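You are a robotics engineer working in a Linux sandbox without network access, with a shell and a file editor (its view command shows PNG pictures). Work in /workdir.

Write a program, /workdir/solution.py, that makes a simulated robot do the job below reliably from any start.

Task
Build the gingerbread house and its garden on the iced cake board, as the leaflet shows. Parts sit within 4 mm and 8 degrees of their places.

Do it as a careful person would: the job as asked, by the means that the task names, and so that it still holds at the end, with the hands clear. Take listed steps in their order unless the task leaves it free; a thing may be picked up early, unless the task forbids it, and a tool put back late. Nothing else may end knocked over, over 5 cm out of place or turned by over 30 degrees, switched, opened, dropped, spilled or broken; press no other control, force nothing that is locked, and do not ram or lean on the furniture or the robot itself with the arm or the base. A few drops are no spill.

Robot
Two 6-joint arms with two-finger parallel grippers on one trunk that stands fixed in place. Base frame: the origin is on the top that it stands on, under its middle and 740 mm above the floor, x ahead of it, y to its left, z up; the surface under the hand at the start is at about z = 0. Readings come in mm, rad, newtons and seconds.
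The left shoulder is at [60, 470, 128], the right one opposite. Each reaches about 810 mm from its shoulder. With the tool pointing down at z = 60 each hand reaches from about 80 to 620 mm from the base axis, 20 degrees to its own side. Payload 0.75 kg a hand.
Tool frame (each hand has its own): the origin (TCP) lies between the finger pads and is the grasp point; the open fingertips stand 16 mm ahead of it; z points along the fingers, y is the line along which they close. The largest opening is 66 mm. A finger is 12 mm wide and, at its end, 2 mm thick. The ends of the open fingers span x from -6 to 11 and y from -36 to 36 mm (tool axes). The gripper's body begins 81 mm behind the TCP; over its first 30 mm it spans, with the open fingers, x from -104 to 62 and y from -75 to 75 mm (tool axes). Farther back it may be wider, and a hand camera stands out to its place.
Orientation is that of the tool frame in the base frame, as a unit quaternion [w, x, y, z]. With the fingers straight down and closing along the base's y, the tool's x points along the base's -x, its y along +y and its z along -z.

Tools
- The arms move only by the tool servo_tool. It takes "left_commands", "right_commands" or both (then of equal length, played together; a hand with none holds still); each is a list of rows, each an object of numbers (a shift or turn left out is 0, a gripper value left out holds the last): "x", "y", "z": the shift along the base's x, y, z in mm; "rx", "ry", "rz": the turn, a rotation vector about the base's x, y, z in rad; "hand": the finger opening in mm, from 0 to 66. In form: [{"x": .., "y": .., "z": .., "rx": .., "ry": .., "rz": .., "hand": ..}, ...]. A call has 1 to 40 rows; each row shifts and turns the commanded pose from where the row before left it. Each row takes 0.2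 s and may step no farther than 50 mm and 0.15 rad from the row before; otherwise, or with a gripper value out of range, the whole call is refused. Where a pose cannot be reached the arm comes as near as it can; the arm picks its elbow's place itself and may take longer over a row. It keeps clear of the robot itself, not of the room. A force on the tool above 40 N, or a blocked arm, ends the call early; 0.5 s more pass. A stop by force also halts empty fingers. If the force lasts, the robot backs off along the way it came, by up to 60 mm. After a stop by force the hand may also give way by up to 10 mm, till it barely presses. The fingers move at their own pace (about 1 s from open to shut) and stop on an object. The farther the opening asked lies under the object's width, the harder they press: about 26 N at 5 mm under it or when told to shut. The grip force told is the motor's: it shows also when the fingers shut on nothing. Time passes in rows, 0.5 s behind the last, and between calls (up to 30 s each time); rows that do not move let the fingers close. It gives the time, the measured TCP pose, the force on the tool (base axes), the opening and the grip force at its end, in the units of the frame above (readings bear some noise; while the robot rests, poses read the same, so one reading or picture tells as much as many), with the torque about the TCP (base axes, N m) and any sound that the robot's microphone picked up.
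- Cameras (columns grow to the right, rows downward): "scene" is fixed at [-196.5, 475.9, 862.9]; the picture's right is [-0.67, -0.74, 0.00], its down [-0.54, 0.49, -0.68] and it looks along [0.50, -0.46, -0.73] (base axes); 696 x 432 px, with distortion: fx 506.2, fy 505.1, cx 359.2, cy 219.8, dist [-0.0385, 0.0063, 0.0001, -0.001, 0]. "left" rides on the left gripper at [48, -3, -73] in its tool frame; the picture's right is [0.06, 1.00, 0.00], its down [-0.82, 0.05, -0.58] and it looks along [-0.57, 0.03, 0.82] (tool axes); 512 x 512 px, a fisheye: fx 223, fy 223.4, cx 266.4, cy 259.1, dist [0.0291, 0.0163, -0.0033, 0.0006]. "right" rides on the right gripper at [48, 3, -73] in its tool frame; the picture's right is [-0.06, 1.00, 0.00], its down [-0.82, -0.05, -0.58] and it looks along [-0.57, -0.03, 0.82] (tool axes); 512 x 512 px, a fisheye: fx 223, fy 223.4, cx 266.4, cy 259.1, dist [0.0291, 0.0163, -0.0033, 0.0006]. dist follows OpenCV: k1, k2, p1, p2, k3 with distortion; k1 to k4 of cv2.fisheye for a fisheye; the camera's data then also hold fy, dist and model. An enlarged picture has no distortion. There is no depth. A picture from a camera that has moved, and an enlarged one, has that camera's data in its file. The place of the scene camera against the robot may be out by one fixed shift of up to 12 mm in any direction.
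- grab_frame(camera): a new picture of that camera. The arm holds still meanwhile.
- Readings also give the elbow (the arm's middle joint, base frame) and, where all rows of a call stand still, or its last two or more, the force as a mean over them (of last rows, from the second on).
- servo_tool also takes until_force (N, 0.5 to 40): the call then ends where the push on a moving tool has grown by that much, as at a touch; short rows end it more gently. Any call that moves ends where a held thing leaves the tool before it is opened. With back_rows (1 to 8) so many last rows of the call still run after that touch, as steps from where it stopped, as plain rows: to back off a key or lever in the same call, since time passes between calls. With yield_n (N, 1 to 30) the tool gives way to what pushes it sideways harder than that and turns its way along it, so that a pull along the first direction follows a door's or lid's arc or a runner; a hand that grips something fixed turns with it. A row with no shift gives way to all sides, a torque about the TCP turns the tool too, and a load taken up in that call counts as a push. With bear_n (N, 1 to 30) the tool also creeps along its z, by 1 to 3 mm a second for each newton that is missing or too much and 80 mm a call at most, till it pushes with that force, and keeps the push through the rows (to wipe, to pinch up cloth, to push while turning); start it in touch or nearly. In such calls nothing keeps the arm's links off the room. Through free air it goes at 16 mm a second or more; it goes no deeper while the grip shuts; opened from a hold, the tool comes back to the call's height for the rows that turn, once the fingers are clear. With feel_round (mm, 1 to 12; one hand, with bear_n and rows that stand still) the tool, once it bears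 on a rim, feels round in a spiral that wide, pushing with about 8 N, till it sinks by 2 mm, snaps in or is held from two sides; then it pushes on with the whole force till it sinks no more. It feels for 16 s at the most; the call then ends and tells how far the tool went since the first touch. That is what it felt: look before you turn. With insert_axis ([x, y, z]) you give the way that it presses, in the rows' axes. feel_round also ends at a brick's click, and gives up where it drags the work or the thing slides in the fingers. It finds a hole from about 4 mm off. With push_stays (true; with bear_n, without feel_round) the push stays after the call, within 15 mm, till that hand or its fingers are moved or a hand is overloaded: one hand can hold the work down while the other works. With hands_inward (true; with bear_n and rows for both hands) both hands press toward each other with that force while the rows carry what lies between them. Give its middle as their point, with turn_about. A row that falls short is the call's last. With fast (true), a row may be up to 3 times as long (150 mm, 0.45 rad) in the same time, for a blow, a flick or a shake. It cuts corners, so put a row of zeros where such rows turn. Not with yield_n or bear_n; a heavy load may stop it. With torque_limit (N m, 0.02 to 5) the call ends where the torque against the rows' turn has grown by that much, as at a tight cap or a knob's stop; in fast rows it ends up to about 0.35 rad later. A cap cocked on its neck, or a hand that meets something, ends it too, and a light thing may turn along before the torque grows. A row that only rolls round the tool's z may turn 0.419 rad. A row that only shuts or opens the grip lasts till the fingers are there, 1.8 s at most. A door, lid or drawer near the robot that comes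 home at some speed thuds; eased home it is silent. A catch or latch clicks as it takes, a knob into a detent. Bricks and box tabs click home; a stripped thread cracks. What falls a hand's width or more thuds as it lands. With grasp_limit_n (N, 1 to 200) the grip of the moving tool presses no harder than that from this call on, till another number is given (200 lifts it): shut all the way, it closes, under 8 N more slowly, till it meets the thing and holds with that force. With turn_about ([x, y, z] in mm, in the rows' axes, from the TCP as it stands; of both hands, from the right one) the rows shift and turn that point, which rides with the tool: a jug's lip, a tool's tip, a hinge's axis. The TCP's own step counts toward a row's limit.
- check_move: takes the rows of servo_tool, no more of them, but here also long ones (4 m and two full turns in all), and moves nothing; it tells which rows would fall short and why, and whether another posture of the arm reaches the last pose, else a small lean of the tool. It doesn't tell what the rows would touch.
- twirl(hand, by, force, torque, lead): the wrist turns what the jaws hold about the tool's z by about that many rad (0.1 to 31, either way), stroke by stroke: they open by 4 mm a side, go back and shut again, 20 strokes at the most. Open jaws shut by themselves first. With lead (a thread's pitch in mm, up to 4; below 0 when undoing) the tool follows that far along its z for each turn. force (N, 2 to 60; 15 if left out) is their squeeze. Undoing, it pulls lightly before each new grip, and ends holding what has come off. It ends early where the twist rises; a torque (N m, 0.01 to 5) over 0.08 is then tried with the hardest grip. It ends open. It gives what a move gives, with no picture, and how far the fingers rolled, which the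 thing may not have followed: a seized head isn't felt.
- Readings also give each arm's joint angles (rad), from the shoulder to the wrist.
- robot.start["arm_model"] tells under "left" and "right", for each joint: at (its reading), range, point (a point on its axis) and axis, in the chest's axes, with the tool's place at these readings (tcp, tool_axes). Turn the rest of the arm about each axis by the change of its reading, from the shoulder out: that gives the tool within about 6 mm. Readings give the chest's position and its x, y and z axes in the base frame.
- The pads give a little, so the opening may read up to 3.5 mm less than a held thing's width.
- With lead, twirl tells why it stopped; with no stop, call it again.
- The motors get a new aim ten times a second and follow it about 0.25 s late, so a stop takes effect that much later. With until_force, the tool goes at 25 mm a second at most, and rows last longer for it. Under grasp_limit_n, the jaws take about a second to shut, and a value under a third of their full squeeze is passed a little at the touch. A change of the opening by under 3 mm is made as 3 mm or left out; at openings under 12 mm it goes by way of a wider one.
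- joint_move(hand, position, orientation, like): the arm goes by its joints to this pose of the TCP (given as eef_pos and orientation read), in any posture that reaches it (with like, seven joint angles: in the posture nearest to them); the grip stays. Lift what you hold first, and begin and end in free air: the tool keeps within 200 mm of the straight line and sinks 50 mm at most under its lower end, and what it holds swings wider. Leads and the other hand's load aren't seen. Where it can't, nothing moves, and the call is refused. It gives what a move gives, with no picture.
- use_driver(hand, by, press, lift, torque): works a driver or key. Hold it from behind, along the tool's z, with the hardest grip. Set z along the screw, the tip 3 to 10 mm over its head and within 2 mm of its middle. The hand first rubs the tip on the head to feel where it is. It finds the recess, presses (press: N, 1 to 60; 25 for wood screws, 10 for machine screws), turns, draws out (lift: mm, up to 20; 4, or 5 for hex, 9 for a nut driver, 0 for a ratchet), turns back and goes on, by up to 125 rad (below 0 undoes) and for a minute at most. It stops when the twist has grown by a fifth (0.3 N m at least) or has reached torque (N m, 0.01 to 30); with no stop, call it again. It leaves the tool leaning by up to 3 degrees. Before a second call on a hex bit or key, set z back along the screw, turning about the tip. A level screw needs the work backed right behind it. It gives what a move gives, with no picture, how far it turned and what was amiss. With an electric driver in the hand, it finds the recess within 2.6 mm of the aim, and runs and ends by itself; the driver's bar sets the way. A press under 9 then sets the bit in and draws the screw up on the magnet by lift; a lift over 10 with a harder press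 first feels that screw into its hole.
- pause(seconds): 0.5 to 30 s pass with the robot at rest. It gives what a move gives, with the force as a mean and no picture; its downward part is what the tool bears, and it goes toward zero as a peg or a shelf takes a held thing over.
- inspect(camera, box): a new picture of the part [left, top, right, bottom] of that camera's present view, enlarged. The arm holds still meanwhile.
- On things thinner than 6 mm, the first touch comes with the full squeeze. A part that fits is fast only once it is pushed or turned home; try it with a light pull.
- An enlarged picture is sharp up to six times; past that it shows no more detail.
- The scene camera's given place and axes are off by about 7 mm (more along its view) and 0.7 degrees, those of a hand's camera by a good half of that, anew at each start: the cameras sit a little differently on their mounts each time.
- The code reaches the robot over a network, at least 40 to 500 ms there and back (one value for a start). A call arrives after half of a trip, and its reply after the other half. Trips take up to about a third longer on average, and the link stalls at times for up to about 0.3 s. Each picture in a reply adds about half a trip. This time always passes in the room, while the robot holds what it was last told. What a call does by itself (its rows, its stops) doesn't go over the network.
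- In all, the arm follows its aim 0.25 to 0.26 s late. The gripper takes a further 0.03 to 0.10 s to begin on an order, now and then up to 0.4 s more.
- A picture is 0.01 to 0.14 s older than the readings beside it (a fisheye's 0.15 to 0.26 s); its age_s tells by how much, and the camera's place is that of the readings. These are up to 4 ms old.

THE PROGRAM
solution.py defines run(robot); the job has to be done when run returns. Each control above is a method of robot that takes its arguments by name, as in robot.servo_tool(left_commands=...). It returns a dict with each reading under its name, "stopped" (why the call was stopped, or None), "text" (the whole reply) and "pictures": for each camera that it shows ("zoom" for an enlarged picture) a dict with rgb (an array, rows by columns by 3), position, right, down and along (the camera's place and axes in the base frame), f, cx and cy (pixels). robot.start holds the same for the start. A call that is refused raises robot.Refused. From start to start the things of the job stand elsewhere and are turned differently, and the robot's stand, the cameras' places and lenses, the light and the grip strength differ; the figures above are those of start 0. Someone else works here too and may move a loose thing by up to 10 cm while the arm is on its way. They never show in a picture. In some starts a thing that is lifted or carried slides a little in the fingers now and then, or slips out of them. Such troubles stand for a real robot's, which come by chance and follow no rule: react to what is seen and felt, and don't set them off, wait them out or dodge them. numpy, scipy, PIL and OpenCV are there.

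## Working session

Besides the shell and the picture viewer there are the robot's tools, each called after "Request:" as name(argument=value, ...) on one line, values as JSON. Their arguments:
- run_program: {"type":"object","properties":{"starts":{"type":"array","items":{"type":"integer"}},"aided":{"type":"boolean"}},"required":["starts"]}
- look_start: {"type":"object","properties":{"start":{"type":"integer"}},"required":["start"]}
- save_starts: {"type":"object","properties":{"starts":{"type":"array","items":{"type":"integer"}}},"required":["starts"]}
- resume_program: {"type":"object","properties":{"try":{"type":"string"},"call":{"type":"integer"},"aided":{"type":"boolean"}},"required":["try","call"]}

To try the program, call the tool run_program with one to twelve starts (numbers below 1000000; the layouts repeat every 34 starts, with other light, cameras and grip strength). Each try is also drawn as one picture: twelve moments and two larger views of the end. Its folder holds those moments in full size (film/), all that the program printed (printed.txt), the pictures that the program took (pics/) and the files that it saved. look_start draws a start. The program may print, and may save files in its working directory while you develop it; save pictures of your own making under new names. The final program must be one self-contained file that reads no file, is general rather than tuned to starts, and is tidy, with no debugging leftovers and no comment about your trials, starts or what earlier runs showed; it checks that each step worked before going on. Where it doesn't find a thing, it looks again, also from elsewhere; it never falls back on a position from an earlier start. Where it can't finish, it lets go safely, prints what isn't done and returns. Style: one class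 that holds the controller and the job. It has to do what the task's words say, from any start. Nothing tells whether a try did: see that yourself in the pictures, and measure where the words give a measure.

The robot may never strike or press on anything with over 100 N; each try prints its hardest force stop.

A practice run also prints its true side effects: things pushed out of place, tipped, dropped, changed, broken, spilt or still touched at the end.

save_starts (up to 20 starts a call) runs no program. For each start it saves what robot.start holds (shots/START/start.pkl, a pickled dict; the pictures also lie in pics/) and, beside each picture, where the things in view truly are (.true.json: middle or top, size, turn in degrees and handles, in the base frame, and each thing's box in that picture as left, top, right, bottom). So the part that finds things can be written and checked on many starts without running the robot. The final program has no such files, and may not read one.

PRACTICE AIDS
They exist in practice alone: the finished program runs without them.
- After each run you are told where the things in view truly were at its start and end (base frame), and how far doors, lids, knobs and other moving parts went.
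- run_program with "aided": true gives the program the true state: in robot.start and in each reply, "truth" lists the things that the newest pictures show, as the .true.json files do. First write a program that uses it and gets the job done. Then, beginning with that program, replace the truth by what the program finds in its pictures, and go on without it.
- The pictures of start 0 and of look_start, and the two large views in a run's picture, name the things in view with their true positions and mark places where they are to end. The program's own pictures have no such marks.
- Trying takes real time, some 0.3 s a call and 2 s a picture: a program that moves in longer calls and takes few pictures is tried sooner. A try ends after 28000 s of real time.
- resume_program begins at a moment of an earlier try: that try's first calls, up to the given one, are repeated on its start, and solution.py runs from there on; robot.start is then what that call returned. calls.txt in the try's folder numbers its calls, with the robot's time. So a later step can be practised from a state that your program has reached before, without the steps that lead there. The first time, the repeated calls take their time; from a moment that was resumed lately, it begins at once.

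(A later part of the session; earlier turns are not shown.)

```bash
cd /workdir; cat src/job.py
```

```text
from world import *
from plan import *

# ---------------------------------------------------------------- the controller and the job

ROW_KEYS = ('x', 'y', 'z', 'rx', 'ry', 'rz')
DRIFT = spread(0.6, 0.2)
GRIP_FORCE = 16.0


def read_pose(reply, hand):
    w, x, y, z = reply[hand + '_orientation']
    return frame(reply[hand + '_eef_pos'], Rotation.from_quat([x, y, z, w]).as_matrix())


def friction_lag(hand, q, forwards):
    """How far the joints' readings trail their commands as they turn forwards or backwards."""
    load = loads(hand, q)[1] - 7
    return np.radians(np.where(forwards, [-0.19, 0.02 + 0.06 * load, -0.07, -0.21, -0.26, -0.2],
                               [0.19, 2.05 + 0.22 * load, 0.98, 0.21, 0.26, 0.2]))


def misfit(sort, T, goal):
    """How far a part at T lies from a goal, in mm and degrees, whichever way round it fits best."""
    return min(((np.linalg.norm(carry(T, sort.body.middle) - carry(goal @ twin, sort.body.middle)),
                 np.degrees(np.linalg.norm(gap(T, goal @ twin)[3:]))) for twin in sort.twins), key=lambda miss: miss[1])


class Builder:
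    """Builds the gingerbread house and its garden with both arms, guided by the two hand cameras."""

    def __init__(self, robot):
        self.robot = robot
        self.kinds = make_kinds()
        self.belief = Record(P=np.zeros((0, 0)), nodes=[], views=[])
        self.board, self.parts, self.fixtures = None, [], [ROOM]
        self.hands = {name: self.new_hand(name) for name in SIDE}

    def new_hand(self, name):
        belief, read = self.belief, read_pose(self.robot.start, name)
        mount = inverse(read) @ as_view(self.robot.start['pictures'][name]).read
        doubt = np.radians([2.5] * 6 + [0.1, 0.3, 0.6, 0.6])
        arm = add_node(belief, None, np.zeros(10), doubt, hand=name, q=backward(name, read))
        tool = add_node(belief, arm, np.eye(4), DRIFT)
        return Record(name=name, arm=arm, tool=tool, mount=mount, camera=add_node(belief, tool, mount, spread(3, 0.3)),
                      fingers=[add_node(belief, tool, pose(y=33 * s), body=b) for s, b in zip((1, -1), FINGERS)],
                      width=66.0, load=None, grasp=None, tint=None, command=None, aim=arm.q,
                      forwards=np.ones(6, bool), trim=np.zeros((2, 6)))

    def other(self, hand):
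        return self.hands[OTHER_HAND[hand.name]]

    # ------------------------------------------------------------ where things are

    def joints(self, name, T):
        """The joint readings at which a hand's tool is truly at the poses T."""
        hand = self.hands[name]
        q = backward(name, T @ inverse(hand.tool.local))
        return q - (error_shares(name, q) @ hand.arm.local if q.ndim == 1 else hand.arm.local[:6])

    def tool_at(self, hand, q):
        """The tool's true pose at the joint readings q."""
        return forward(hand.name, q + error_shares(hand.name, q) @ hand.arm.local) @ hand.tool.local

    def bodies(self, hand, q=None):
        """The gripper, the forearm and the load of a hand, as they are or at other joint readings."""
        frames = links(hand.name, (hand.arm.q if q is None else q) + hand.arm.local[:6])
        T = hand.tool.T if q is None else frames[6]
        load = [placed(hand.load.body, T @ hand.load.local)] if hand.load else []
        return hand_at(T, hand.width) + [placed(FOREARM_BODY, frames[2])] + load

    def standing(self, but=None):
        """All that stands on the table."""
        things = self.fixtures + [self.board] * bool(self.board) + self.parts
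        held = [hand.load for hand in self.hands.values()]
        return [thing for thing in things if not any(thing is other for other in held + [but])]

    def in_sight(self, hand):
        """All that a hand's camera may see."""
        other = self.other(hand)
        loads_held = [each.load for each in (hand, other) if each.load]
        return self.standing()[1:] + loads_held + hand.fingers + self.bodies(other)[:4]

    # ------------------------------------------------------------ moving

    def take_reading(self, hand, read, moved):
        """Follows a hand to its pose as read; what was known of the reading's own error fades with the way gone."""
        q = backward(hand.name, read)
        keep = np.exp(-np.linalg.norm(q - hand.arm.q) / 0.35 - (0.1 if moved else 0.005))
        hand.arm.q, hand.tool.local = q, nudged(np.eye(4), keep * gap(np.eye(4), hand.tool.local))
        loosen(self.belief, hand.tool, DRIFT * np.sqrt(1 - keep ** 2), keep=keep)

    def note(self, reply, moved):
        for hand in self.hands.values():
            self.take_reading(hand, read_pose(reply, hand.name), hand is moved)
            hand.width = reply[hand.name + '_width']
            for finger, side in zip(hand.fingers, (1, -1)):
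                finger.local = pose(y=side * hand.width / 2)
        settle(self.belief)

    def take_command(self, hand):
        """Sets the arm's commanded pose, which all rows build on, to a known one that leaves the arm where it is."""
        q = hand.arm.q - (friction_lag(hand.name, hand.arm.q, True) + friction_lag(hand.name, hand.arm.q, False)) / 2
        T = forward(hand.name, q)
        x, y, z, w = Rotation.from_matrix(T[:3, :3]).as_quat().tolist()
        reply = self.robot.joint_move(hand=hand.name, position=T[:3, 3].tolist(), orientation=[w, x, y, z],
                                      like=np.insert(q, 2, 0).tolist())
        self.note(reply, hand)
        hand.command, hand.aim = T, hand.arm.q

    def send(self, hand, rows, **options):
        reply = self.robot.servo_tool(**{hand.name + '_commands': rows}, **options)
        self.note(reply, hand)
        self.say('text', [line for line in reply['text'].split('\n') if line.split(':')[0] not in reply]) #DEV
        if reply['stopped']:
            for each in self.hands.values():
                self.take_command(each)
            raise RuntimeError('a move was stopped: %s' % reply['stopped'])

    def drive(self, hand, postures, free=True):
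        """Leads the joints' readings through postures, one a row, with commands that make up for friction."""
        rows = []
        for q in postures:
            hand.forwards = np.where(np.abs(q - hand.aim) > 2e-4, q > hand.aim, hand.forwards)
            lag = friction_lag(hand.name, q, hand.forwards) + np.where(hand.forwards, *hand.trim)
            command = forward(hand.name, q - lag)
            step = gap(hand.command, command)
            count = int(max(np.linalg.norm(step[:3]) / 48, np.linalg.norm(step[3:]) / 0.145)) + 1
            rows += [dict(zip(ROW_KEYS, (step / count).tolist()))] * count
            hand.command, hand.aim = command, q
        rows += [{'x': 0.0}] * 2
        for k in range(0, len(rows), 40):
            self.send(hand, rows[k:k + 40])
        if free:
            miss = np.clip(hand.arm.q - hand.aim, -0.01, 0.01)
            hand.trim += 0.7 * miss * [hand.forwards, ~hand.forwards]

    def leg(self, hand, start, end, pace):
        """Postures from start to end, up to pace mm apart, that slow down toward both."""
        length = np.abs((end - start) * JOINT_LEVERS * [1, 1, 1, 1.2, 1.1, 2.4]).max()
        count = int(1.5 * length / pace) + 2
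        return [start + (end - start) * (3 - 2 * t) * t * t for t in np.linspace(0, 1, count + 1)[1:]]

    def travel(self, hand, q):
        """Goes to a posture by a way that keeps clear of everything."""
        things = self.standing() + self.bodies(self.other(hand))
        way = find_way(hand.name, hand.aim, q, lambda at: self.bodies(hand, at), things)
        if way is None:
            raise RuntimeError('no free way for the %s hand' % hand.name)
        self.say('way', hand.name, len(way), np.degrees(q).round()) #DEV
        self.drive(hand, [at for a, b in zip([hand.aim] + way, way) for at in self.leg(hand, a, b, 36)])

    def slide(self, hand, T, pace=5.0, free=True):
        """Moves the tool along a straight line."""
        start = self.tool_at(hand, hand.aim)
        step = gap(start, T)
        count = int(max(np.linalg.norm(step[:3]), 150 * np.linalg.norm(step[3:])) / pace) + 1
        self.drive(hand, [self.joints(hand.name, nudged(start, step * (k + 1) / count)) for k in range(count)], free)

    def settle_at(self, hand, T, way, point, tolerance, tries=5):
        """Comes to T along way, again and again, till friction leaves a point on the tool within tolerance sideways."""
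        for _ in range(tries):
            q = self.joints(hand.name, T)
            run_up = self.joints(hand.name, frame(T[:3, 3] - 8 * way, T[:3, :3])) - q
            run_up = np.where(np.abs(run_up) > 0.004, run_up, np.copysign(0.004, run_up))
            self.drive(hand, self.leg(hand, hand.aim, q + run_up, 12) + [q + run_up * t for t in (1, 0.6, 0.3, 0.1, 0)])
            miss = carry(hand.tool.T, point) - carry(T, point)
            self.say('settle', miss.round(2), np.degrees(hand.arm.q - q).round(2)) #DEV
            if np.linalg.norm(miss - 0.7 * way * (miss @ way)) < tolerance:
                break

    def grip(self, hand, width):
        self.send(hand, [{'hand': float(width)}, {'x': 0.0}], grasp_limit_n=GRIP_FORCE)

    def rest(self, hand):
        if np.abs(hand.aim - REST[hand.name]).max() > 0.05:
            self.travel(hand, REST[hand.name])

    # ------------------------------------------------------------ looking

    def picture(self, hand, points=None):
        """A picture of a hand's camera, enlarged round some points if they fill only a part of it."""
        box = None
        if points is not None:
            local = carry(inverse(hand.camera.T), points)
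            pixels = project(as_view(self.robot.start['pictures'][hand.name]), local)
            half = np.clip(np.ptp(pixels, axis=0).max() / 2 + 10, 44, 150)
            middle = np.clip((pixels.min(0) + pixels.max(0)) / 2, half, 512 - half)
            box = np.r_[middle - half, middle + half].round().astype(int).tolist() if half < 150 else None
        if box:
            shot = self.robot.inspect(camera=hand.name, box=box)['pictures']['zoom']
        else:
            shot = self.robot.grab_frame(camera=hand.name)['pictures'][hand.name]
        view = as_view(shot, white_of(shot['rgb']) if hand.tint is None else hand.tint)
        view.camera, view.hand = hand.camera, hand
        self.take_reading(hand, view.read @ inverse(hand.mount), False)
        self.belief.views = [old for old in self.belief.views if old.hand is not hand] + [view]
        settle(self.belief)
        return view

    def measure(self, views, thing, least=0.4):
        """Finds a thing in the views, near where it is believed to be, and takes that in; gives how well it fits."""
        pairs = [(view, thing, self.in_sight(view.hand)) for view in views]
        step, quality = search(self.belief, pairs)
        before = thing.T #DEV
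        lines = [] #DEV
        if quality >= least:
            shift(self.belief, step)
            lines = refine(self.belief, pairs, step)
        self.seen(views, thing, quality, lines, before) #DEV
        return quality

    def watch(self, hand, marks, other_eye=None, keep_off=()):
        """Takes a hand to a good place to look at marks from, if there is one."""
        things = self.standing() + self.bodies(self.other(hand))
        screens = self.standing() + self.bodies(self.other(hand))[:4]
        for eye in vantage_points(marks, screens, other_eye):
            tools = sighting(eye, marks.mean(0), hand.mount)
            postures = self.joints(hand.name, tools)
            costs = (12 - leeway(postures)).clip(0) / 4 + tools[:, 2, 2] + np.abs(postures - hand.aim).sum(1) / 10
            q = postures[costs.argmin()]
            if leeway(q) > 4 and clearance(self.bodies(hand, q), things + list(keep_off), 25, 25) >= 25:
                try:
                    self.travel(hand, q)
                    return True
                except RuntimeError:
                    continue
        return False

    # ------------------------------------------------------------ getting ready

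    def calibrate(self, hand):
        """Looks at the board and at the fingers from several postures, which shows the arm's and the camera's errors."""
        side = -SIDE[hand.name]
        for k, (x, y, z, spin) in enumerate([(250, 130, 290, 0), (230, 60, 230, 1), (340, 170, 240, -1), (200, 240, 270, 2),
                                             (300, 70, 220, -2), (380, 260, 280, 1), (170, 100, 230, -1)]):
            target = carry(self.board.T, (0, 0, ICING)) if self.board else np.array([300.0, 0, 0])
            postures = self.joints(hand.name, sighting(np.array([x, y * side, z]), target, hand.mount, (20,)))
            q = postures[np.argmin(np.abs(postures[:, 5] - 1.1 * spin) + (6 - leeway(postures)).clip(0))]
            self.travel(hand, q)
            view = self.picture(hand)
            if self.measure([view], self.board, 0.5) >= 0.5 and hand.tint is None:
                hand.tint = white_in(view, self.board, self.in_sight(hand))
                self.say('tint', hand.tint) #DEV
            if k in (1, 4):
                self.grip(hand, 20)
                view = self.picture(hand, block((-12, 12), (-25, 25), (-15, 20)) @ hand.tool.T[:3, :3].T + hand.tool.T[:3, 3])
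                for finger in hand.fingers:
                    self.measure([view], finger)
                self.grip(hand, 66)
        self.rest(hand)

    # ------------------------------------------------------------ handling a part

    def around(self, part, T=None):
        return carry(part.T if T is None else T, part.body.corners)

    def reach_for(self, hand, part, grasp):
        """Closes a hand on a part, standing or in the other hand, with a look at it on the way in."""
        self.grip(hand, opening(grasp.width))
        self.travel(hand, self.joints(hand.name, backed(part.T @ grasp.T, STAND_OFF)))
        if part.parent is None:
            loosen(self.belief, part, spread(2.5, 2.5, 1.5, 0.7, 0.7, 1.5))
        for back in (STAND_OFF, 17):
            if back < STAND_OFF:
                self.settle_at(hand, backed(part.T @ grasp.T, back), hand.tool.T[:3, 2], PINCH, 1.0)
            if self.measure([self.picture(hand, self.around(part))], part) < 0.4:
                raise RuntimeError('the %s is not where it was' % part.name)
        self.settle_at(hand, backed(part.T @ grasp.T, 12), hand.tool.T[:3, 2], PINCH, 0.6)
        self.slide(hand, part.T @ grasp.T, 3)
        slip = gap(part.T @ grasp.T, hand.tool.T)
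        self.grip(hand, 0)
        self.say('grasped', hand.width, grasp.width, slip[:3].round(2), np.degrees(slip[3:]).round(2)) #DEV
        if not grasp.width - 4.5 < hand.width < grasp.width + 2.5:
            raise RuntimeError('the fingers did not shut on the %s' % part.name)
        miss = gap(np.eye(4), inverse(part.T @ grasp.T) @ hand.tool.T) * [1, 0, 1, 0, 1, 0]
        part.parent, part.local = hand.tool, inverse(grasp.T @ nudged(np.eye(4), miss))
        hand.load, hand.grasp = part, grasp
        self.doubt_grip(hand, spread(0.7, 0.4, 0.7, 1.5, 1.5, 1), keep=0)

    def doubt_grip(self, hand, sigma, keep=1.0):
        loosen(self.belief, hand.load, sigma, keep=keep, pivot=carry(inverse(hand.load.local), PINCH))
        settle(self.belief)

    def let_go(self, hand):
        """Opens the fingers and draws the hand back."""
        hand.load = None
        self.grip(hand, opening(hand.grasp.width))
        self.slide(hand, backed(hand.tool.T, STAND_OFF), 7)

    def held_grasp(self, hand):
        return Record(T=inverse(hand.load.local), width=hand.grasp.width, cost=0.0, fits=True)

    def pick(self, hand, part, grasp):
        self.rest(self.other(hand))
        self.reach_for(hand, part, grasp)
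        self.slide(hand, raised(hand.tool.T, 22), 3)

    def hand_over(self, giver, where, grasp):
        taker, part = self.other(giver), giver.load
        self.rest(taker)
        self.travel(giver, self.joints(giver.name, where @ inverse(part.local)))
        self.doubt_grip(giver, spread(1.5, 0.3, 1.5, 1, 3, 0.5))
        self.measure([self.picture(giver, self.around(part))], part)
        self.reach_for(taker, part, grasp)
        self.let_go(giver)
        self.rest(giver)

    def seat_of(self, part, goal):
        """A part's place on the board, moved along with the parts that it joins, as they truly stand."""
        points, moved = [], []
        for other in self.neighbours(part, goal):
            local = carry(inverse(goal) @ other.goal, other.body.dots)
            near = other.body.dots[distances(part.body, local, 4) < 4]
            points, moved = points + list(carry(other.goal, near)), moved + list(carry(other.local, near))
        if not points:
            return self.board.T @ goal
        (a, at), (b, to) = ((p - p.mean(0), p.mean(0)) for p in (np.array(points) * [1, 1, 0], np.array(moved) * [1, 1, 0]))
        yaw = np.degrees(np.arctan2(np.cross(a, b)[:, 2].sum(), (a * b).sum()))
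        return self.board.T @ pose(*to, yaw) @ pose(*-at) @ goal

    def neighbours(self, part, goal):
        return [other for other in self.parts if other is not part and other.goal is not None
                and clearance([placed(part.body, goal)], [placed(other.body, other.goal)], 3) < 2]

    def look_at_work(self, hands, part, goal):
        """Measures the board, the parts that a part joins and the part itself, with the given hands' cameras."""
        points = np.r_[self.around(part), self.around(part, self.board.T @ goal)]
        views = [self.picture(hand, points) for hand in hands]
        for view in views:
            self.measure([view], self.board)
        for other in self.neighbours(part, goal):
            self.measure(views, other)
        return self.measure(views, part)

    def fit(self, hand, goal, short, entry):
        """Lowers the part in the hand into its place, to short mm above it, and lets go."""
        part, helper, down = hand.load, self.other(hand), np.array([0, 0, -1.0])

        def tool_for(height, offset=(0, 0)):
            return pose(*offset, height) @ self.seat_of(part, goal) @ inverse(part.local)

        def height():
            return part.T[2, 3] - self.seat_of(part, goal)[2, 3]

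        self.rest(helper)
        self.travel(hand, lifted(self.joints(hand.name, tool_for(entry + 3)), 14))
        stroke = [body for T in (tool_for(0), backed(tool_for(0), STAND_OFF)) for body in hand_at(T, 30)]
        foot = part.body.dots[np.argsort(carry(goal, part.body.dots)[:, 2])[:len(part.body.dots) // 2:12]]
        marks = carry(raised(self.board.T @ goal, entry + 3), foot)
        lookers = [hand] + [helper] * self.watch(helper, marks, hand.camera.T[:3, 3], stroke)
        self.doubt_grip(hand, spread(1.5, 0.3, 1.5, 1, 3, 0.5))
        if self.look_at_work(lookers, part, goal) < 0.4:
            raise RuntimeError('the %s is not in the hand as it was' % part.name)
        for attempt in range(5):
            self.settle_at(hand, tool_for(entry + 3), down, part.local[:3, 3], 0.4)
            self.doubt_grip(hand, spread(0.1, 0.15))
            self.look_at_work(lookers, part, goal)
            miss = gap(self.seat_of(part, goal), part.T)
            self.say('hover', miss[:3].round(2), np.degrees(miss[3:]).round(2)) #DEV
            if np.linalg.norm(miss[:2]) > 0.5:
                self.settle_at(hand, tool_for(entry + 3), down, part.local[:3, 3], 0.35)
            level = height()
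            while level > short - 2 and height() < level + 2.5:
                level = max(level - 4, short - 2)
                self.slide(hand, tool_for(level), 2, free=False)
                miss = gap(self.seat_of(part, goal), part.T) #DEV
                self.say('down %.1f' % level, miss[:3].round(2), np.degrees(miss[3:]).round(2)) #DEV
            if height() < short + 2:
                break
            self.look_at_work(lookers, part, goal) #DEV
            self.slide(hand, tool_for(entry + 5), 3, free=False)
            self.doubt_grip(hand, spread(0.7, 0.3, 0.7, 1, 2, 0.5))
            for other in self.neighbours(part, goal):
                loosen(self.belief, other, spread(0.5, 0.5))
        else:
            raise RuntimeError('the %s does not go in' % part.name)
        reparent(self.belief, part, self.board)
        part.local = nudged(part.local, np.r_[0, 0, goal[2, 3] - part.local[2, 3], 0, 0, 0])
        loosen(self.belief, part, spread(0.7, 0.7, 1 + short / 2, 1.5, 1.5, 1.5))
        for other in self.neighbours(part, goal):
            loosen(self.belief, other, spread(0.5, 0.5))
        self.let_go(hand)
        quality = self.look_at_work(lookers, part, goal)
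        miss = misfit(part.sort, part.local, goal)
        self.say('PLACED', part.name, 'attempt', attempt, 'q %.2f miss %.2f mm %.2f deg' % (quality, *miss)) #DEV
        part.goal = goal

    def put(self, part, place, entry):
        """Takes a part to a place on the board, by way of the other hand where that is needed."""
        ends = [(place @ twin, short) for twin in part.sort.twins for short in ((0, 4, 8) if part.name == 'pointed tree' else (0,))]
        goals = [(raised(self.board.T @ goal, short), entry + 5 - short, short / 4) for goal, short in ends]
        route = plan_route(part.sort, (part.T, 22, 0), goals, self.standing(part), self.joints)
        if not route:
            raise RuntimeError('the %s is out of reach' % part.name)
        self.say('ROUTE', part.name, [(leg.hand, (leg.grasp.T @ np.r_[PINCH, 1])[:3].round(), leg.grasp.T[:3, 2].round(2)) for leg in route], route[0].cost) #DEV
        goal, short = next(end for end, (T, _, _) in zip(ends, goals) if T is route[-1].end)
        self.pick(self.hands[route[0].hand], part, route[0].grasp)
        for leg, later in zip(route, route[1:]):
            self.hand_over(self.hands[leg.hand], leg.end, later.grasp)
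        self.fit(self.hands[route[-1].hand], goal, short, entry)

    def add_part(self, name, T, sigma):
        sort = self.kinds[name]
        self.parts.append(add_node(self.belief, None, T, sigma, name=name, sort=sort, body=sort.body, goal=None))
        return self.parts[-1]
```

```bash
cd /workdir; cat src/geo.py src/arm.py src/world.py
```

```text
import numpy as np
import cv2
from types import SimpleNamespace as Record
from scipy.linalg import block_diag
from scipy.sparse.csgraph import dijkstra
from scipy.spatial import ConvexHull
from scipy.spatial.distance import cdist
from scipy.spatial.transform import Rotation


# ---------------------------------------------------------------- poses

def unit(v):
    v = np.asarray(v, float)
    return v / np.maximum(np.linalg.norm(v, axis=-1, keepdims=True), 1e-12)


def turn(vector):
    """Rotation matrix of a rotation vector."""
    return cv2.Rodrigues(np.asarray(vector, float).reshape(3, 1))[0]


def turn_vector(matrix):
    return Rotation.from_matrix(matrix[:3, :3]).as_rotvec()


def pose(x=0.0, y=0.0, z=0.0, yaw=0.0, pitch=0.0, roll=0.0):
    """A shift in mm and turns in degrees about z, then the new y, then the new x."""
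    T = np.eye(4)
    T[:3, :3] = Rotation.from_euler('ZYX', [yaw, pitch, roll], degrees=True).as_matrix()
    T[:3, 3] = x, y, z
    return T


def frame(position, axes):
    T = np.eye(4)
    T[:3, :3], T[:3, 3] = axes, position
    return T


def inverse(T):
    return frame(-T[:3, :3].T @ T[:3, 3], T[:3, :3].T)


def carry(T, points):
    return np.asarray(points, float) @ T[:3, :3].T + T[:3, 3]


def nudged(T, step):
    """T shifted by step[:3] and turned about its origin by step[3:], both in the outer axes."""
    return frame(T[:3, 3] + step[:3], turn(step[3:]) @ T[:3, :3])


def gap(A, B):
    """The step that nudges A to B."""
    return np.r_[B[:3, 3] - A[:3, 3], turn_vector(B[:3, :3] @ A[:3, :3].T)]


def heading(T):
    return np.degrees(np.arctan2(T[1, 0], T[0, 0]))


def spread(*values):
    """Standard deviations of a pose: three in mm and three in degrees (or one of each)."""
    values = np.repeat(values, 6 // len(values)).astype(float)
    return np.r_[values[:3], np.radians(values[3:])]


# ---------------------------------------------------------------- solids

def solid(*groups):
    """A rigid body from groups of (colour, list of point sets); each point set spans a convex piece."""
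    pieces, edges = [], []
    for colour, clouds in groups:
        for cloud in clouds:
            cloud = np.asarray(cloud, float)
            hull = ConvexHull(cloud)
            planes = hull.equations[np.unique(hull.equations.round(4) + 0.0, axis=0, return_index=True)[1]]
            middle = (cloud.min(0) + cloud.max(0)) / 2
            for face, corners in enumerate(hull.simplices):
                for k, other in enumerate(hull.neighbors[face]):
                    a, b = hull.equations[face, :3], hull.equations[other, :3]
                    if other > face and a @ b < 0.9999:
                        edges.append((*cloud[np.delete(corners, k)], a, b, [len(pieces)] * 3))
            pieces.append((planes, middle, np.linalg.norm(cloud - middle, axis=1).max(), colour, cloud))
    planes = np.tile([0.0, 0.0, 0.0, -1.0], (len(pieces), max(len(p[0]) for p in pieces), 1))
    for k, piece in enumerate(pieces):
        planes[k, :len(piece[0])] = piece[0]
    edges = np.array(edges)
    dots = [np.linspace(a, b, int(min(np.linalg.norm(b - a) / 4, 40)) + 2) for a, b in edges[:, :2]]
    clouds = [p[4] for p in pieces]
    lows, highs = np.array([c.min(0) for c in clouds]), np.array([c.max(0) for c in clouds])
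    return Record(planes=planes, middles=np.array([p[1] for p in pieces]), radii=np.array([p[2] for p in pieces]),
                  colours=np.array([p[3] for p in pieces]), clouds=clouds, corners=np.vstack(clouds),
                  edges=edges[:, :4], owners=edges[:, 4, 0].astype(int), lows=lows, highs=highs,
                  dots=np.unique(np.vstack(dots).round(1), axis=0), middle=(lows.min(0) + highs.max(0)) / 2,
                  half=(highs.max(0) - lows.min(0)) / 2)


def placed(body, T):
    return Record(body=body, T=T)


def plate(outline, thickness, y=0.0):
    """A convex outline in x and z, made thick along y."""
    return np.array([(x, y + side * thickness / 2, z) for x, z in outline for side in (-1, 1)], float)


def block(xs, ys, zs):
    return np.array([(x, y, z) for x in xs for y in ys for z in zs], float)


def lathe(rings, x=0.0, y=0.0, sides=20):
    """A round piece about the z axis from (radius, height) pairs."""
    angles = np.arange(sides) * 2 * np.pi / sides
    return np.array([(x + r * np.cos(a), y + r * np.sin(a), z) for r, z in rings for a in angles])


def mirrored(clouds):
    return [np.asarray(cloud, float) * [side, 1, 1] for cloud in clouds for side in (1, -1)]


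def cast(body, T, origin, rays):
    """Distance along each unit ray to the body at pose T (inf where it misses), and the piece that it meets."""
    start, rays = (origin - T[:3, 3]) @ T[:3, :3], rays @ T[:3, :3]
    offsets = body.middles - start
    along = rays @ offsets.T
    ray, piece = np.nonzero(((offsets ** 2).sum(1) - along ** 2 < body.radii ** 2) & (along > -body.radii))
    depth, met = np.full(len(rays), np.inf), np.zeros(len(rays), int)
    if len(ray):
        height = (body.planes[:, :, :3] @ start + body.planes[:, :, 3])[piece]
        rate = np.einsum('npk,nk->np', body.planes[piece, :, :3], rays[ray])
        rate[rate == 0] = 1e-12
        crossing = -height / rate
        enter = np.where(rate < 0, crossing, 0.0).max(1).clip(0)
        hit = np.nonzero(enter < np.where(rate > 0, crossing, np.inf).min(1))[0]
        hit = hit[np.argsort(-enter[hit])]
        depth[ray[hit]], met[ray[hit]] = enter[hit], piece[hit]
    return depth, met


def distances(body, points, limit):
    """About how far points in the body's frame lie outside of it, up to limit; below zero within it."""
    result = np.full(len(points), float(limit))
    near = np.nonzero((np.abs(points - body.middle) < body.half + limit).all(1))[0]
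    boxes = np.maximum(body.lows - points[near, None], points[near, None] - body.highs).max(-1)
    point, piece = np.nonzero(boxes < limit)
    heights = np.einsum('npk,nk->np', body.planes[piece, :, :3], points[near[point]]) + body.planes[piece, :, 3]
    np.minimum.at(result, near[point], np.maximum(heights.max(1), boxes[point, piece]))
    return result


def clearance(group, others, limit=12.0, floor=0.0):
    """The least distance between two groups of things, up to limit; the search ends below floor."""
    for a in group:
        back = inverse(a.T)
        for b in others:
            T = back @ b.T
            apart, spans = carry(T, b.body.middle) - a.body.middle, np.abs(T[:3, :3])
            if (np.abs(apart) < a.body.half + spans @ b.body.half + limit).all() and \
                    (np.abs(apart @ T[:3, :3]) < b.body.half + a.body.half @ spans + limit).all():
                limit = distances(a.body, carry(T, b.body.dots), limit).min()
                if limit >= floor:
                    limit = distances(b.body, carry(inverse(T), a.body.dots), limit).min()
                if limit < floor:
                    return limit
    return limit


def rim(body, T, eye, step):
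    """Points on the outlines of the body's pieces as seen from eye; step is their spacing as an angle.

    Gives the points, the outward directions (both in the body's frame) and their pieces."""
    eye = (eye - T[:3, 3]) @ T[:3, :3]
    a, b, first, second = body.edges.transpose(1, 0, 2)
    sight = unit((a + b) / 2 - eye)
    on = np.nonzero((first * sight).sum(1) * (second * sight).sum(1) < 0)[0]
    size = np.linalg.norm(np.cross(unit(a[on] - eye), unit(b[on] - eye)), axis=1) / step
    counts = np.floor(size + (on * 0.618) % 1).astype(int)
    edge = np.repeat(on, counts)
    share = (np.arange(len(edge)) - np.repeat(np.cumsum(counts) - counts, counts) + 0.5) / np.repeat(counts, counts)
    points = a[edge] + share[:, None] * (b - a)[edge]
    out = unit(np.cross((b - a)[edge], points - eye))
    out *= np.sign((out * (first + second)[edge]).sum(1))[:, None]
    return points, out, body.owners[edge]


# ---------------------------------------------------------------- cameras

def project(view, points):
    """Pixels of points that are given in the camera's frame."""
    x, y, z = np.moveaxis(points, -1, 0)
    k = view.dist
    if view.model == 'fisheye':
        r = np.maximum(np.hypot(x, y), 1e-9)
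        t = np.arctan2(r, z)
        t2 = np.minimum(t * t, 2.5)
        scale = t * (1 + t2 * (k[0] + t2 * (k[1] + t2 * (k[2] + t2 * k[3])))) / r
        x, y = x * scale, y * scale
    else:
        z = np.maximum(z, 1e-3)
        x, y = x / z, y / z
        if view.model == 'radial':
            r2 = np.minimum(x * x + y * y, 2.0)
            scale = 1 + r2 * (k[0] + r2 * (k[1] + r2 * k[4]))
            x, y = (x * scale + 2 * k[2] * x * y + k[3] * (r2 + 2 * x * x),
                    y * scale + 2 * k[3] * x * y + k[2] * (r2 + 2 * y * y))
    return np.stack([view.f * x + view.cx, view.fy * y + view.cy], -1)


def unproject(view, pixels):
    """Unit rays of pixels, in the camera's frame."""
    pixels = np.asarray(pixels, float).reshape(-1, 1, 2)
    K = np.array([[view.f, 0, view.cx], [0, view.fy, view.cy], [0, 0, 1]])
    undo = cv2.fisheye.undistortPoints if view.model == 'fisheye' else cv2.undistortPoints
    return unit(np.c_[undo(pixels, K, view.dist)[:, 0], np.ones(len(pixels))])


def sample(image, pixels):
    """The image's values at pixels, interpolated; NaN outside of it."""
    flat = np.clip(pixels, -9, 9999).reshape(-1, 2).astype(np.float32)
    count = len(flat)
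    flat = np.vstack([flat, np.zeros((1024 - count % 1024, 2), np.float32)]).reshape(-1, 1024, 2)
    values = cv2.remap(image, flat, None, cv2.INTER_LINEAR, borderMode=cv2.BORDER_CONSTANT, borderValue=(np.nan,) * 4)
    return values.reshape((-1,) + image.shape[2:])[:count].reshape(pixels.shape[:-1] + image.shape[2:])
from geo import *

# ---------------------------------------------------------------- the arms

SIDE = {'left': -1, 'right': 1}
UPPER_ARM, FOREARM, HAND = (59.55, 300.0), 300.0, 200.0
TOOL_AXES = np.array([[0.0, 0, 1], [0, 1, 0], [-1, 0, 0]])
DOWN = pose(pitch=180)
JOINT_LOW, JOINT_HIGH = np.array([[-30, -50, 30, -150, 12, -170], [110, 66, 150, 150, 121, 170]])


def links(hand, q):
    """The frames of the six joints and of the tool at the joint angles q."""
    s, (waist, shoulder, elbow, twist, wrist, roll) = SIDE[hand], q
    steps = [((60, -470 * s, 128), (0, 0, s * waist)), ((0, 0, 0), (0, shoulder, 0)),
             ((UPPER_ARM[0], 0, UPPER_ARM[1]), (0, elbow - np.pi / 2, 0)), ((FOREARM, 0, 0), (s * twist, 0, 0)),
             ((0, 0, 0), (0, wrist, 0)), ((0, 0, 0), (s * roll, 0, 0))]
    frames = [np.eye(4)]
    for shift, vector in steps:
        frames.append(frames[-1] @ frame(shift, turn(vector)))
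    return frames[1:] + [frames[-1] @ frame((HAND, 0, 0), TOOL_AXES)]


def forward(hand, q):
    return links(hand, q)[-1]


def jacobian(hand, q):
    """How the tool shifts and turns with each joint."""
    frames, s = links(hand, q), SIDE[hand]
    axes = np.array([sign * T[:3, k] for T, k, sign in zip(frames, (2, 1, 1, 0, 1, 0), (s, 1, 1, s, 1, s))])
    return np.c_[np.cross(axes, frames[-1][:3, 3] - np.array([T[:3, 3] for T in frames[:6]])), axes].T


def backward(hand, T):
    """The joint angles, elbow up, that give the tool's poses T; beyond its reach the arm is stretched out."""
    s, upper = SIDE[hand], np.hypot(*UPPER_ARM)
    x, y, z = np.moveaxis(T[..., :3, 3] - HAND * T[..., :3, 2] - [60, -470 * s, 128], -1, 0)
    span, lean = np.sqrt(x * x + y * y + z * z), np.arctan2(*UPPER_ARM)
    at_shoulder = np.arccos(np.clip((upper ** 2 + span ** 2 - FOREARM ** 2) / (2 * upper * span), -1, 1))
    bend = np.arccos(np.clip((span ** 2 - upper ** 2 - FOREARM ** 2) / (2 * upper * FOREARM), -1, 1))
    waist, shoulder, elbow = np.arctan2(y, x), np.arctan2(np.hypot(x, y), z) - at_shoulder - lean, bend + lean
    forearm = Rotation.from_euler('ZY', np.stack([waist, shoulder + elbow - np.pi / 2], -1).reshape(-1, 2))
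    M = forearm.inv().as_matrix().reshape(T.shape[:-2] + (3, 3)) @ T[..., :3, :3] @ TOOL_AXES.T
    return np.stack([s * waist, shoulder, elbow, s * np.arctan2(M[..., 1, 0], -M[..., 2, 0]),
                     np.arccos(np.clip(M[..., 0, 0], -1, 1)), s * np.arctan2(M[..., 0, 1], M[..., 0, 2])], -1)


def leeway(q):
    """How many degrees postures keep from the joints' limits, and from swinging the elbow out beyond the table."""
    waist, shoulder = q[..., 0], q[..., 1]
    room = 90 + (300 * np.sin(shoulder) - 25) * np.sin(waist) - 40 * np.abs(np.cos(waist))
    degrees = np.degrees(q)
    return np.minimum(np.minimum(degrees - JOINT_LOW, JOINT_HIGH - degrees).min(-1), room / 4)


def loads(hand, q):
    """About how hard gravity turns each joint, in N m."""
    frames, s = links(hand, q), SIDE[hand]
    masses = np.array([0.8, 0.4, 0.45, 0.12, 0.65])
    centres = np.array([carry(frames[k], p) for k, p in (
        (1, (20, 0, 210)), (2, (100, 0, 0)), (3, (250, 0, 0)), (4, (45, 0, 10)), (6, (-15, 0, -100)))])
    axes = [sign * T[:3, k] for T, k, sign in zip(frames, (2, 1, 1, 0, 1, 0), (s, 1, 1, s, 1, s))]
    return np.array([axes[j] @ np.cross(masses[max(j - 1, 0):] @ (centres[max(j - 1, 0):] - frames[j][:3, 3]),
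                                        (0, 0, -9.81e-3)) for j in range(6)])


def error_shares(hand, q):
    """How the joints' true angles differ from their readings: by fixed offsets, and by giving under load."""
    return np.c_[np.eye(6), np.diag(loads(hand, q) - [0, 7, 5, 0, 0, 0])[:, 1:5]]
from vision import *
from arm import *

# ---------------------------------------------------------------- what the robot believes
# Arms, cameras and things form a tree of frames. One Kalman filter holds the errors of all of them.


def add_node(belief, parent, local, sigma=None, **more):
    """A new frame at local on its parent; with sigma, its pose is among the unknowns."""
    item = Record(parent=parent, local=local, slot=None, **more)
    if sigma is not None:
        item.slot = slice(len(belief.P), len(belief.P) + len(sigma))
        belief.P = block_diag(belief.P, np.diag(sigma ** 2))
    belief.nodes.append(item)
    settle(belief)
    return item


def about(rates, lever):
    """Shifts and turns of a rigid body, taken at a point that lies lever away."""
    return np.vstack([rates[:3] + np.cross(rates[3:].T, lever).T, rates[3:]])


def settle(belief):
    """Works out each frame's pose T, and the rates at which it moves with the unknowns."""
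    def depth(item):
        return 0 if item.parent is None else 1 + depth(item.parent)

    for item in sorted(belief.nodes, key=depth):
        item.rates = np.zeros((6, len(belief.P)))
        if hasattr(item, 'q'):
            shares = error_shares(item.hand, item.q)
            q = item.q + shares @ item.local
            item.T, item.rates[:, item.slot] = forward(item.hand, q), jacobian(item.hand, q) @ shares
            continue
        base = np.eye(4) if item.parent is None else item.parent.T
        item.T = base @ item.local
        if item.parent is not None:
            item.rates = about(item.parent.rates, item.T[:3, 3] - base[:3, 3])
        if item.slot is not None:
            item.rates[:3, item.slot][:, :3] = item.rates[3:, item.slot][:, 3:] = base[:3, :3]
    for view in belief.views:
        view.T = view.camera.T


def shift(belief, step):
    for item in belief.nodes:
        if item.slot is not None:
            item.local = item.local + step[item.slot] if hasattr(item, 'q') else nudged(item.local, step[item.slot])
    settle(belief)


def loosen(belief, item, sigma, axes=np.eye(3), keep=1.0, pivot=(0, 0, 0)):
    """Adds doubt about a frame's pose along the given axes of its parent, with turns about pivot on the frame."""
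    belief.P[item.slot] *= keep
    belief.P[:, item.slot] *= keep
    root = about(np.kron(np.eye(2), axes) * sigma, -item.local[:3, :3] @ pivot)
    belief.P[item.slot, item.slot] += root @ root.T


def reparent(belief, item, parent):
    """Hangs a frame on another parent, where it is; the doubt about it goes along."""
    base = np.eye(4) if parent is None else parent.T
    own = item.rates - (0 if parent is None else about(parent.rates, item.T[:3, 3] - base[:3, 3]))
    change = np.eye(len(belief.P))
    change[item.slot] = np.kron(np.eye(2), base[:3, :3].T) @ own
    belief.P = change @ belief.P @ change.T
    item.parent, item.local = parent, inverse(base) @ item.T
    loosen(belief, item, spread(0.05, 0.05))
    settle(belief)


def relative_rates(view, thing, point):
    """How a thing moves against a camera with the unknowns, as a shift of point and a turn about it."""
    return about(thing.rates, point - thing.T[:3, 3]) - about(view.camera.rates, point - view.T[:3, 3])


def search(belief, pairs, tries=1200):
    """The likely change of the unknowns at which the outlines fit best, and that fit.

    Each of the pairs holds a view, a thing, and all the things that may hide it there."""
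    stencils = [(stencil(*pair, limit=max(120, 400 // len(pairs))), pair[1]) for pair in pairs]
    stencils = [(marks, thing, marks.points.mean(0)) for marks, thing in stencils if len(marks.points) > 12]
    if not stencils:
        return np.zeros(len(belief.P)), 0.0
    rates = [relative_rates(marks.view, thing, centre) for marks, thing, centre in stencils]
    motion = 0
    for (marks, _, centre), rate in zip(stencils, rates):
        moves = pixel_rates(marks.view, marks.points)
        J = np.concatenate([moves, np.cross((marks.points - centre)[:, None], moves)], -1).reshape(-1, 6)
        motion = motion + rate.T @ (J.T @ J) @ rate / len(marks.points) / len(stencils)
    root = np.linalg.cholesky(belief.P + 1e-12 * np.eye(len(belief.P)))
    sizes, ways = np.linalg.eigh(root.T @ motion @ root)
    sizes, ways = sizes[-6:].clip(0), root @ ways[:, -6:]
    rng = np.random.default_rng(1)
    pool = np.vstack([np.zeros(6), rng.normal(size=(int(np.clip(sizes.sum() * 6, 100, tries)), 6)) * 1.2])
    for pixels in (6.0, 4.0, 2.5, 1.5, 1.0, 0.7):
        fit = 0
        for (marks, _, centre), rate in zip(stencils, rates):
            steps = pool @ (rate @ ways).T
            turns = Rotation.from_rotvec(steps[:, 3:]).as_matrix().transpose(0, 2, 1)
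            fit = fit + agreement(marks, (marks.points - centre) @ turns + (centre + steps[:, :3])[:, None])
        order = np.argsort(0.003 * (pool ** 2).sum(1) - fit / len(stencils))
        best, quality = pool[order[0]], fit[order[0]] / len(stencils)
        elite = pool[order[:int(6 * pixels) + 4]]
        scatter = 0.7 * rng.normal(size=(200, 6)) / np.sqrt(2 + sizes / pixels ** 2)
        pool = np.vstack([elite, elite[rng.integers(len(elite), size=200)] + scatter])
    return ways @ best, float(quality)


def evidence(belief, lines, scale):
    """The normal equations of the edges found, with those that lie far off weighed down."""
    H, g = np.zeros_like(belief.P), np.zeros(len(belief.P))
    for line in lines:
        if line.found.any():
            view, normals = line.view, line.normals[line.found]
            points = carry(line.thing.T, line.points[line.found])
            local = carry(inverse(view.T), points)
            miss = ((line.targets[line.found] - project(view, local)) * normals).sum(1)
            pull = np.einsum('nk,nkj->nj', normals, pixel_rates(view, points))
            J = np.c_[pull, np.cross(points - line.thing.T[:3, 3], pull)]
            noise = 0.6 ** 2 + (0.25 * view.f / np.linalg.norm(local, axis=1)) ** 2
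            weight = 1 / (1 + miss ** 2 / (scale ** 2 + noise / 3)) ** 2 / (noise + scale ** 2)
            rate = relative_rates(view, line.thing, line.thing.T[:3, 3])
            H += rate.T @ (J.T @ (J * weight[:, None])) @ rate
            g += rate.T @ (J.T @ (weight * miss))
    return H, g


def refine(belief, pairs, moved, reaches=(5, 3, 2)):
    """Fits the unknowns, which have been moved from their prior, to the pairs' edges; gives the outlines."""
    for reach in reaches:
        lines = [find_edges(outline(*pair), reach) for pair in pairs]
        for _ in range(3):
            H, g = evidence(belief, lines, reach / 4)
            after = np.linalg.solve(np.eye(len(g)) + belief.P @ H, belief.P)
            step = after @ (g + H @ moved) - moved
            shift(belief, step)
            moved = moved + step
    belief.P = (after + after.T) / 2
    return lines
```

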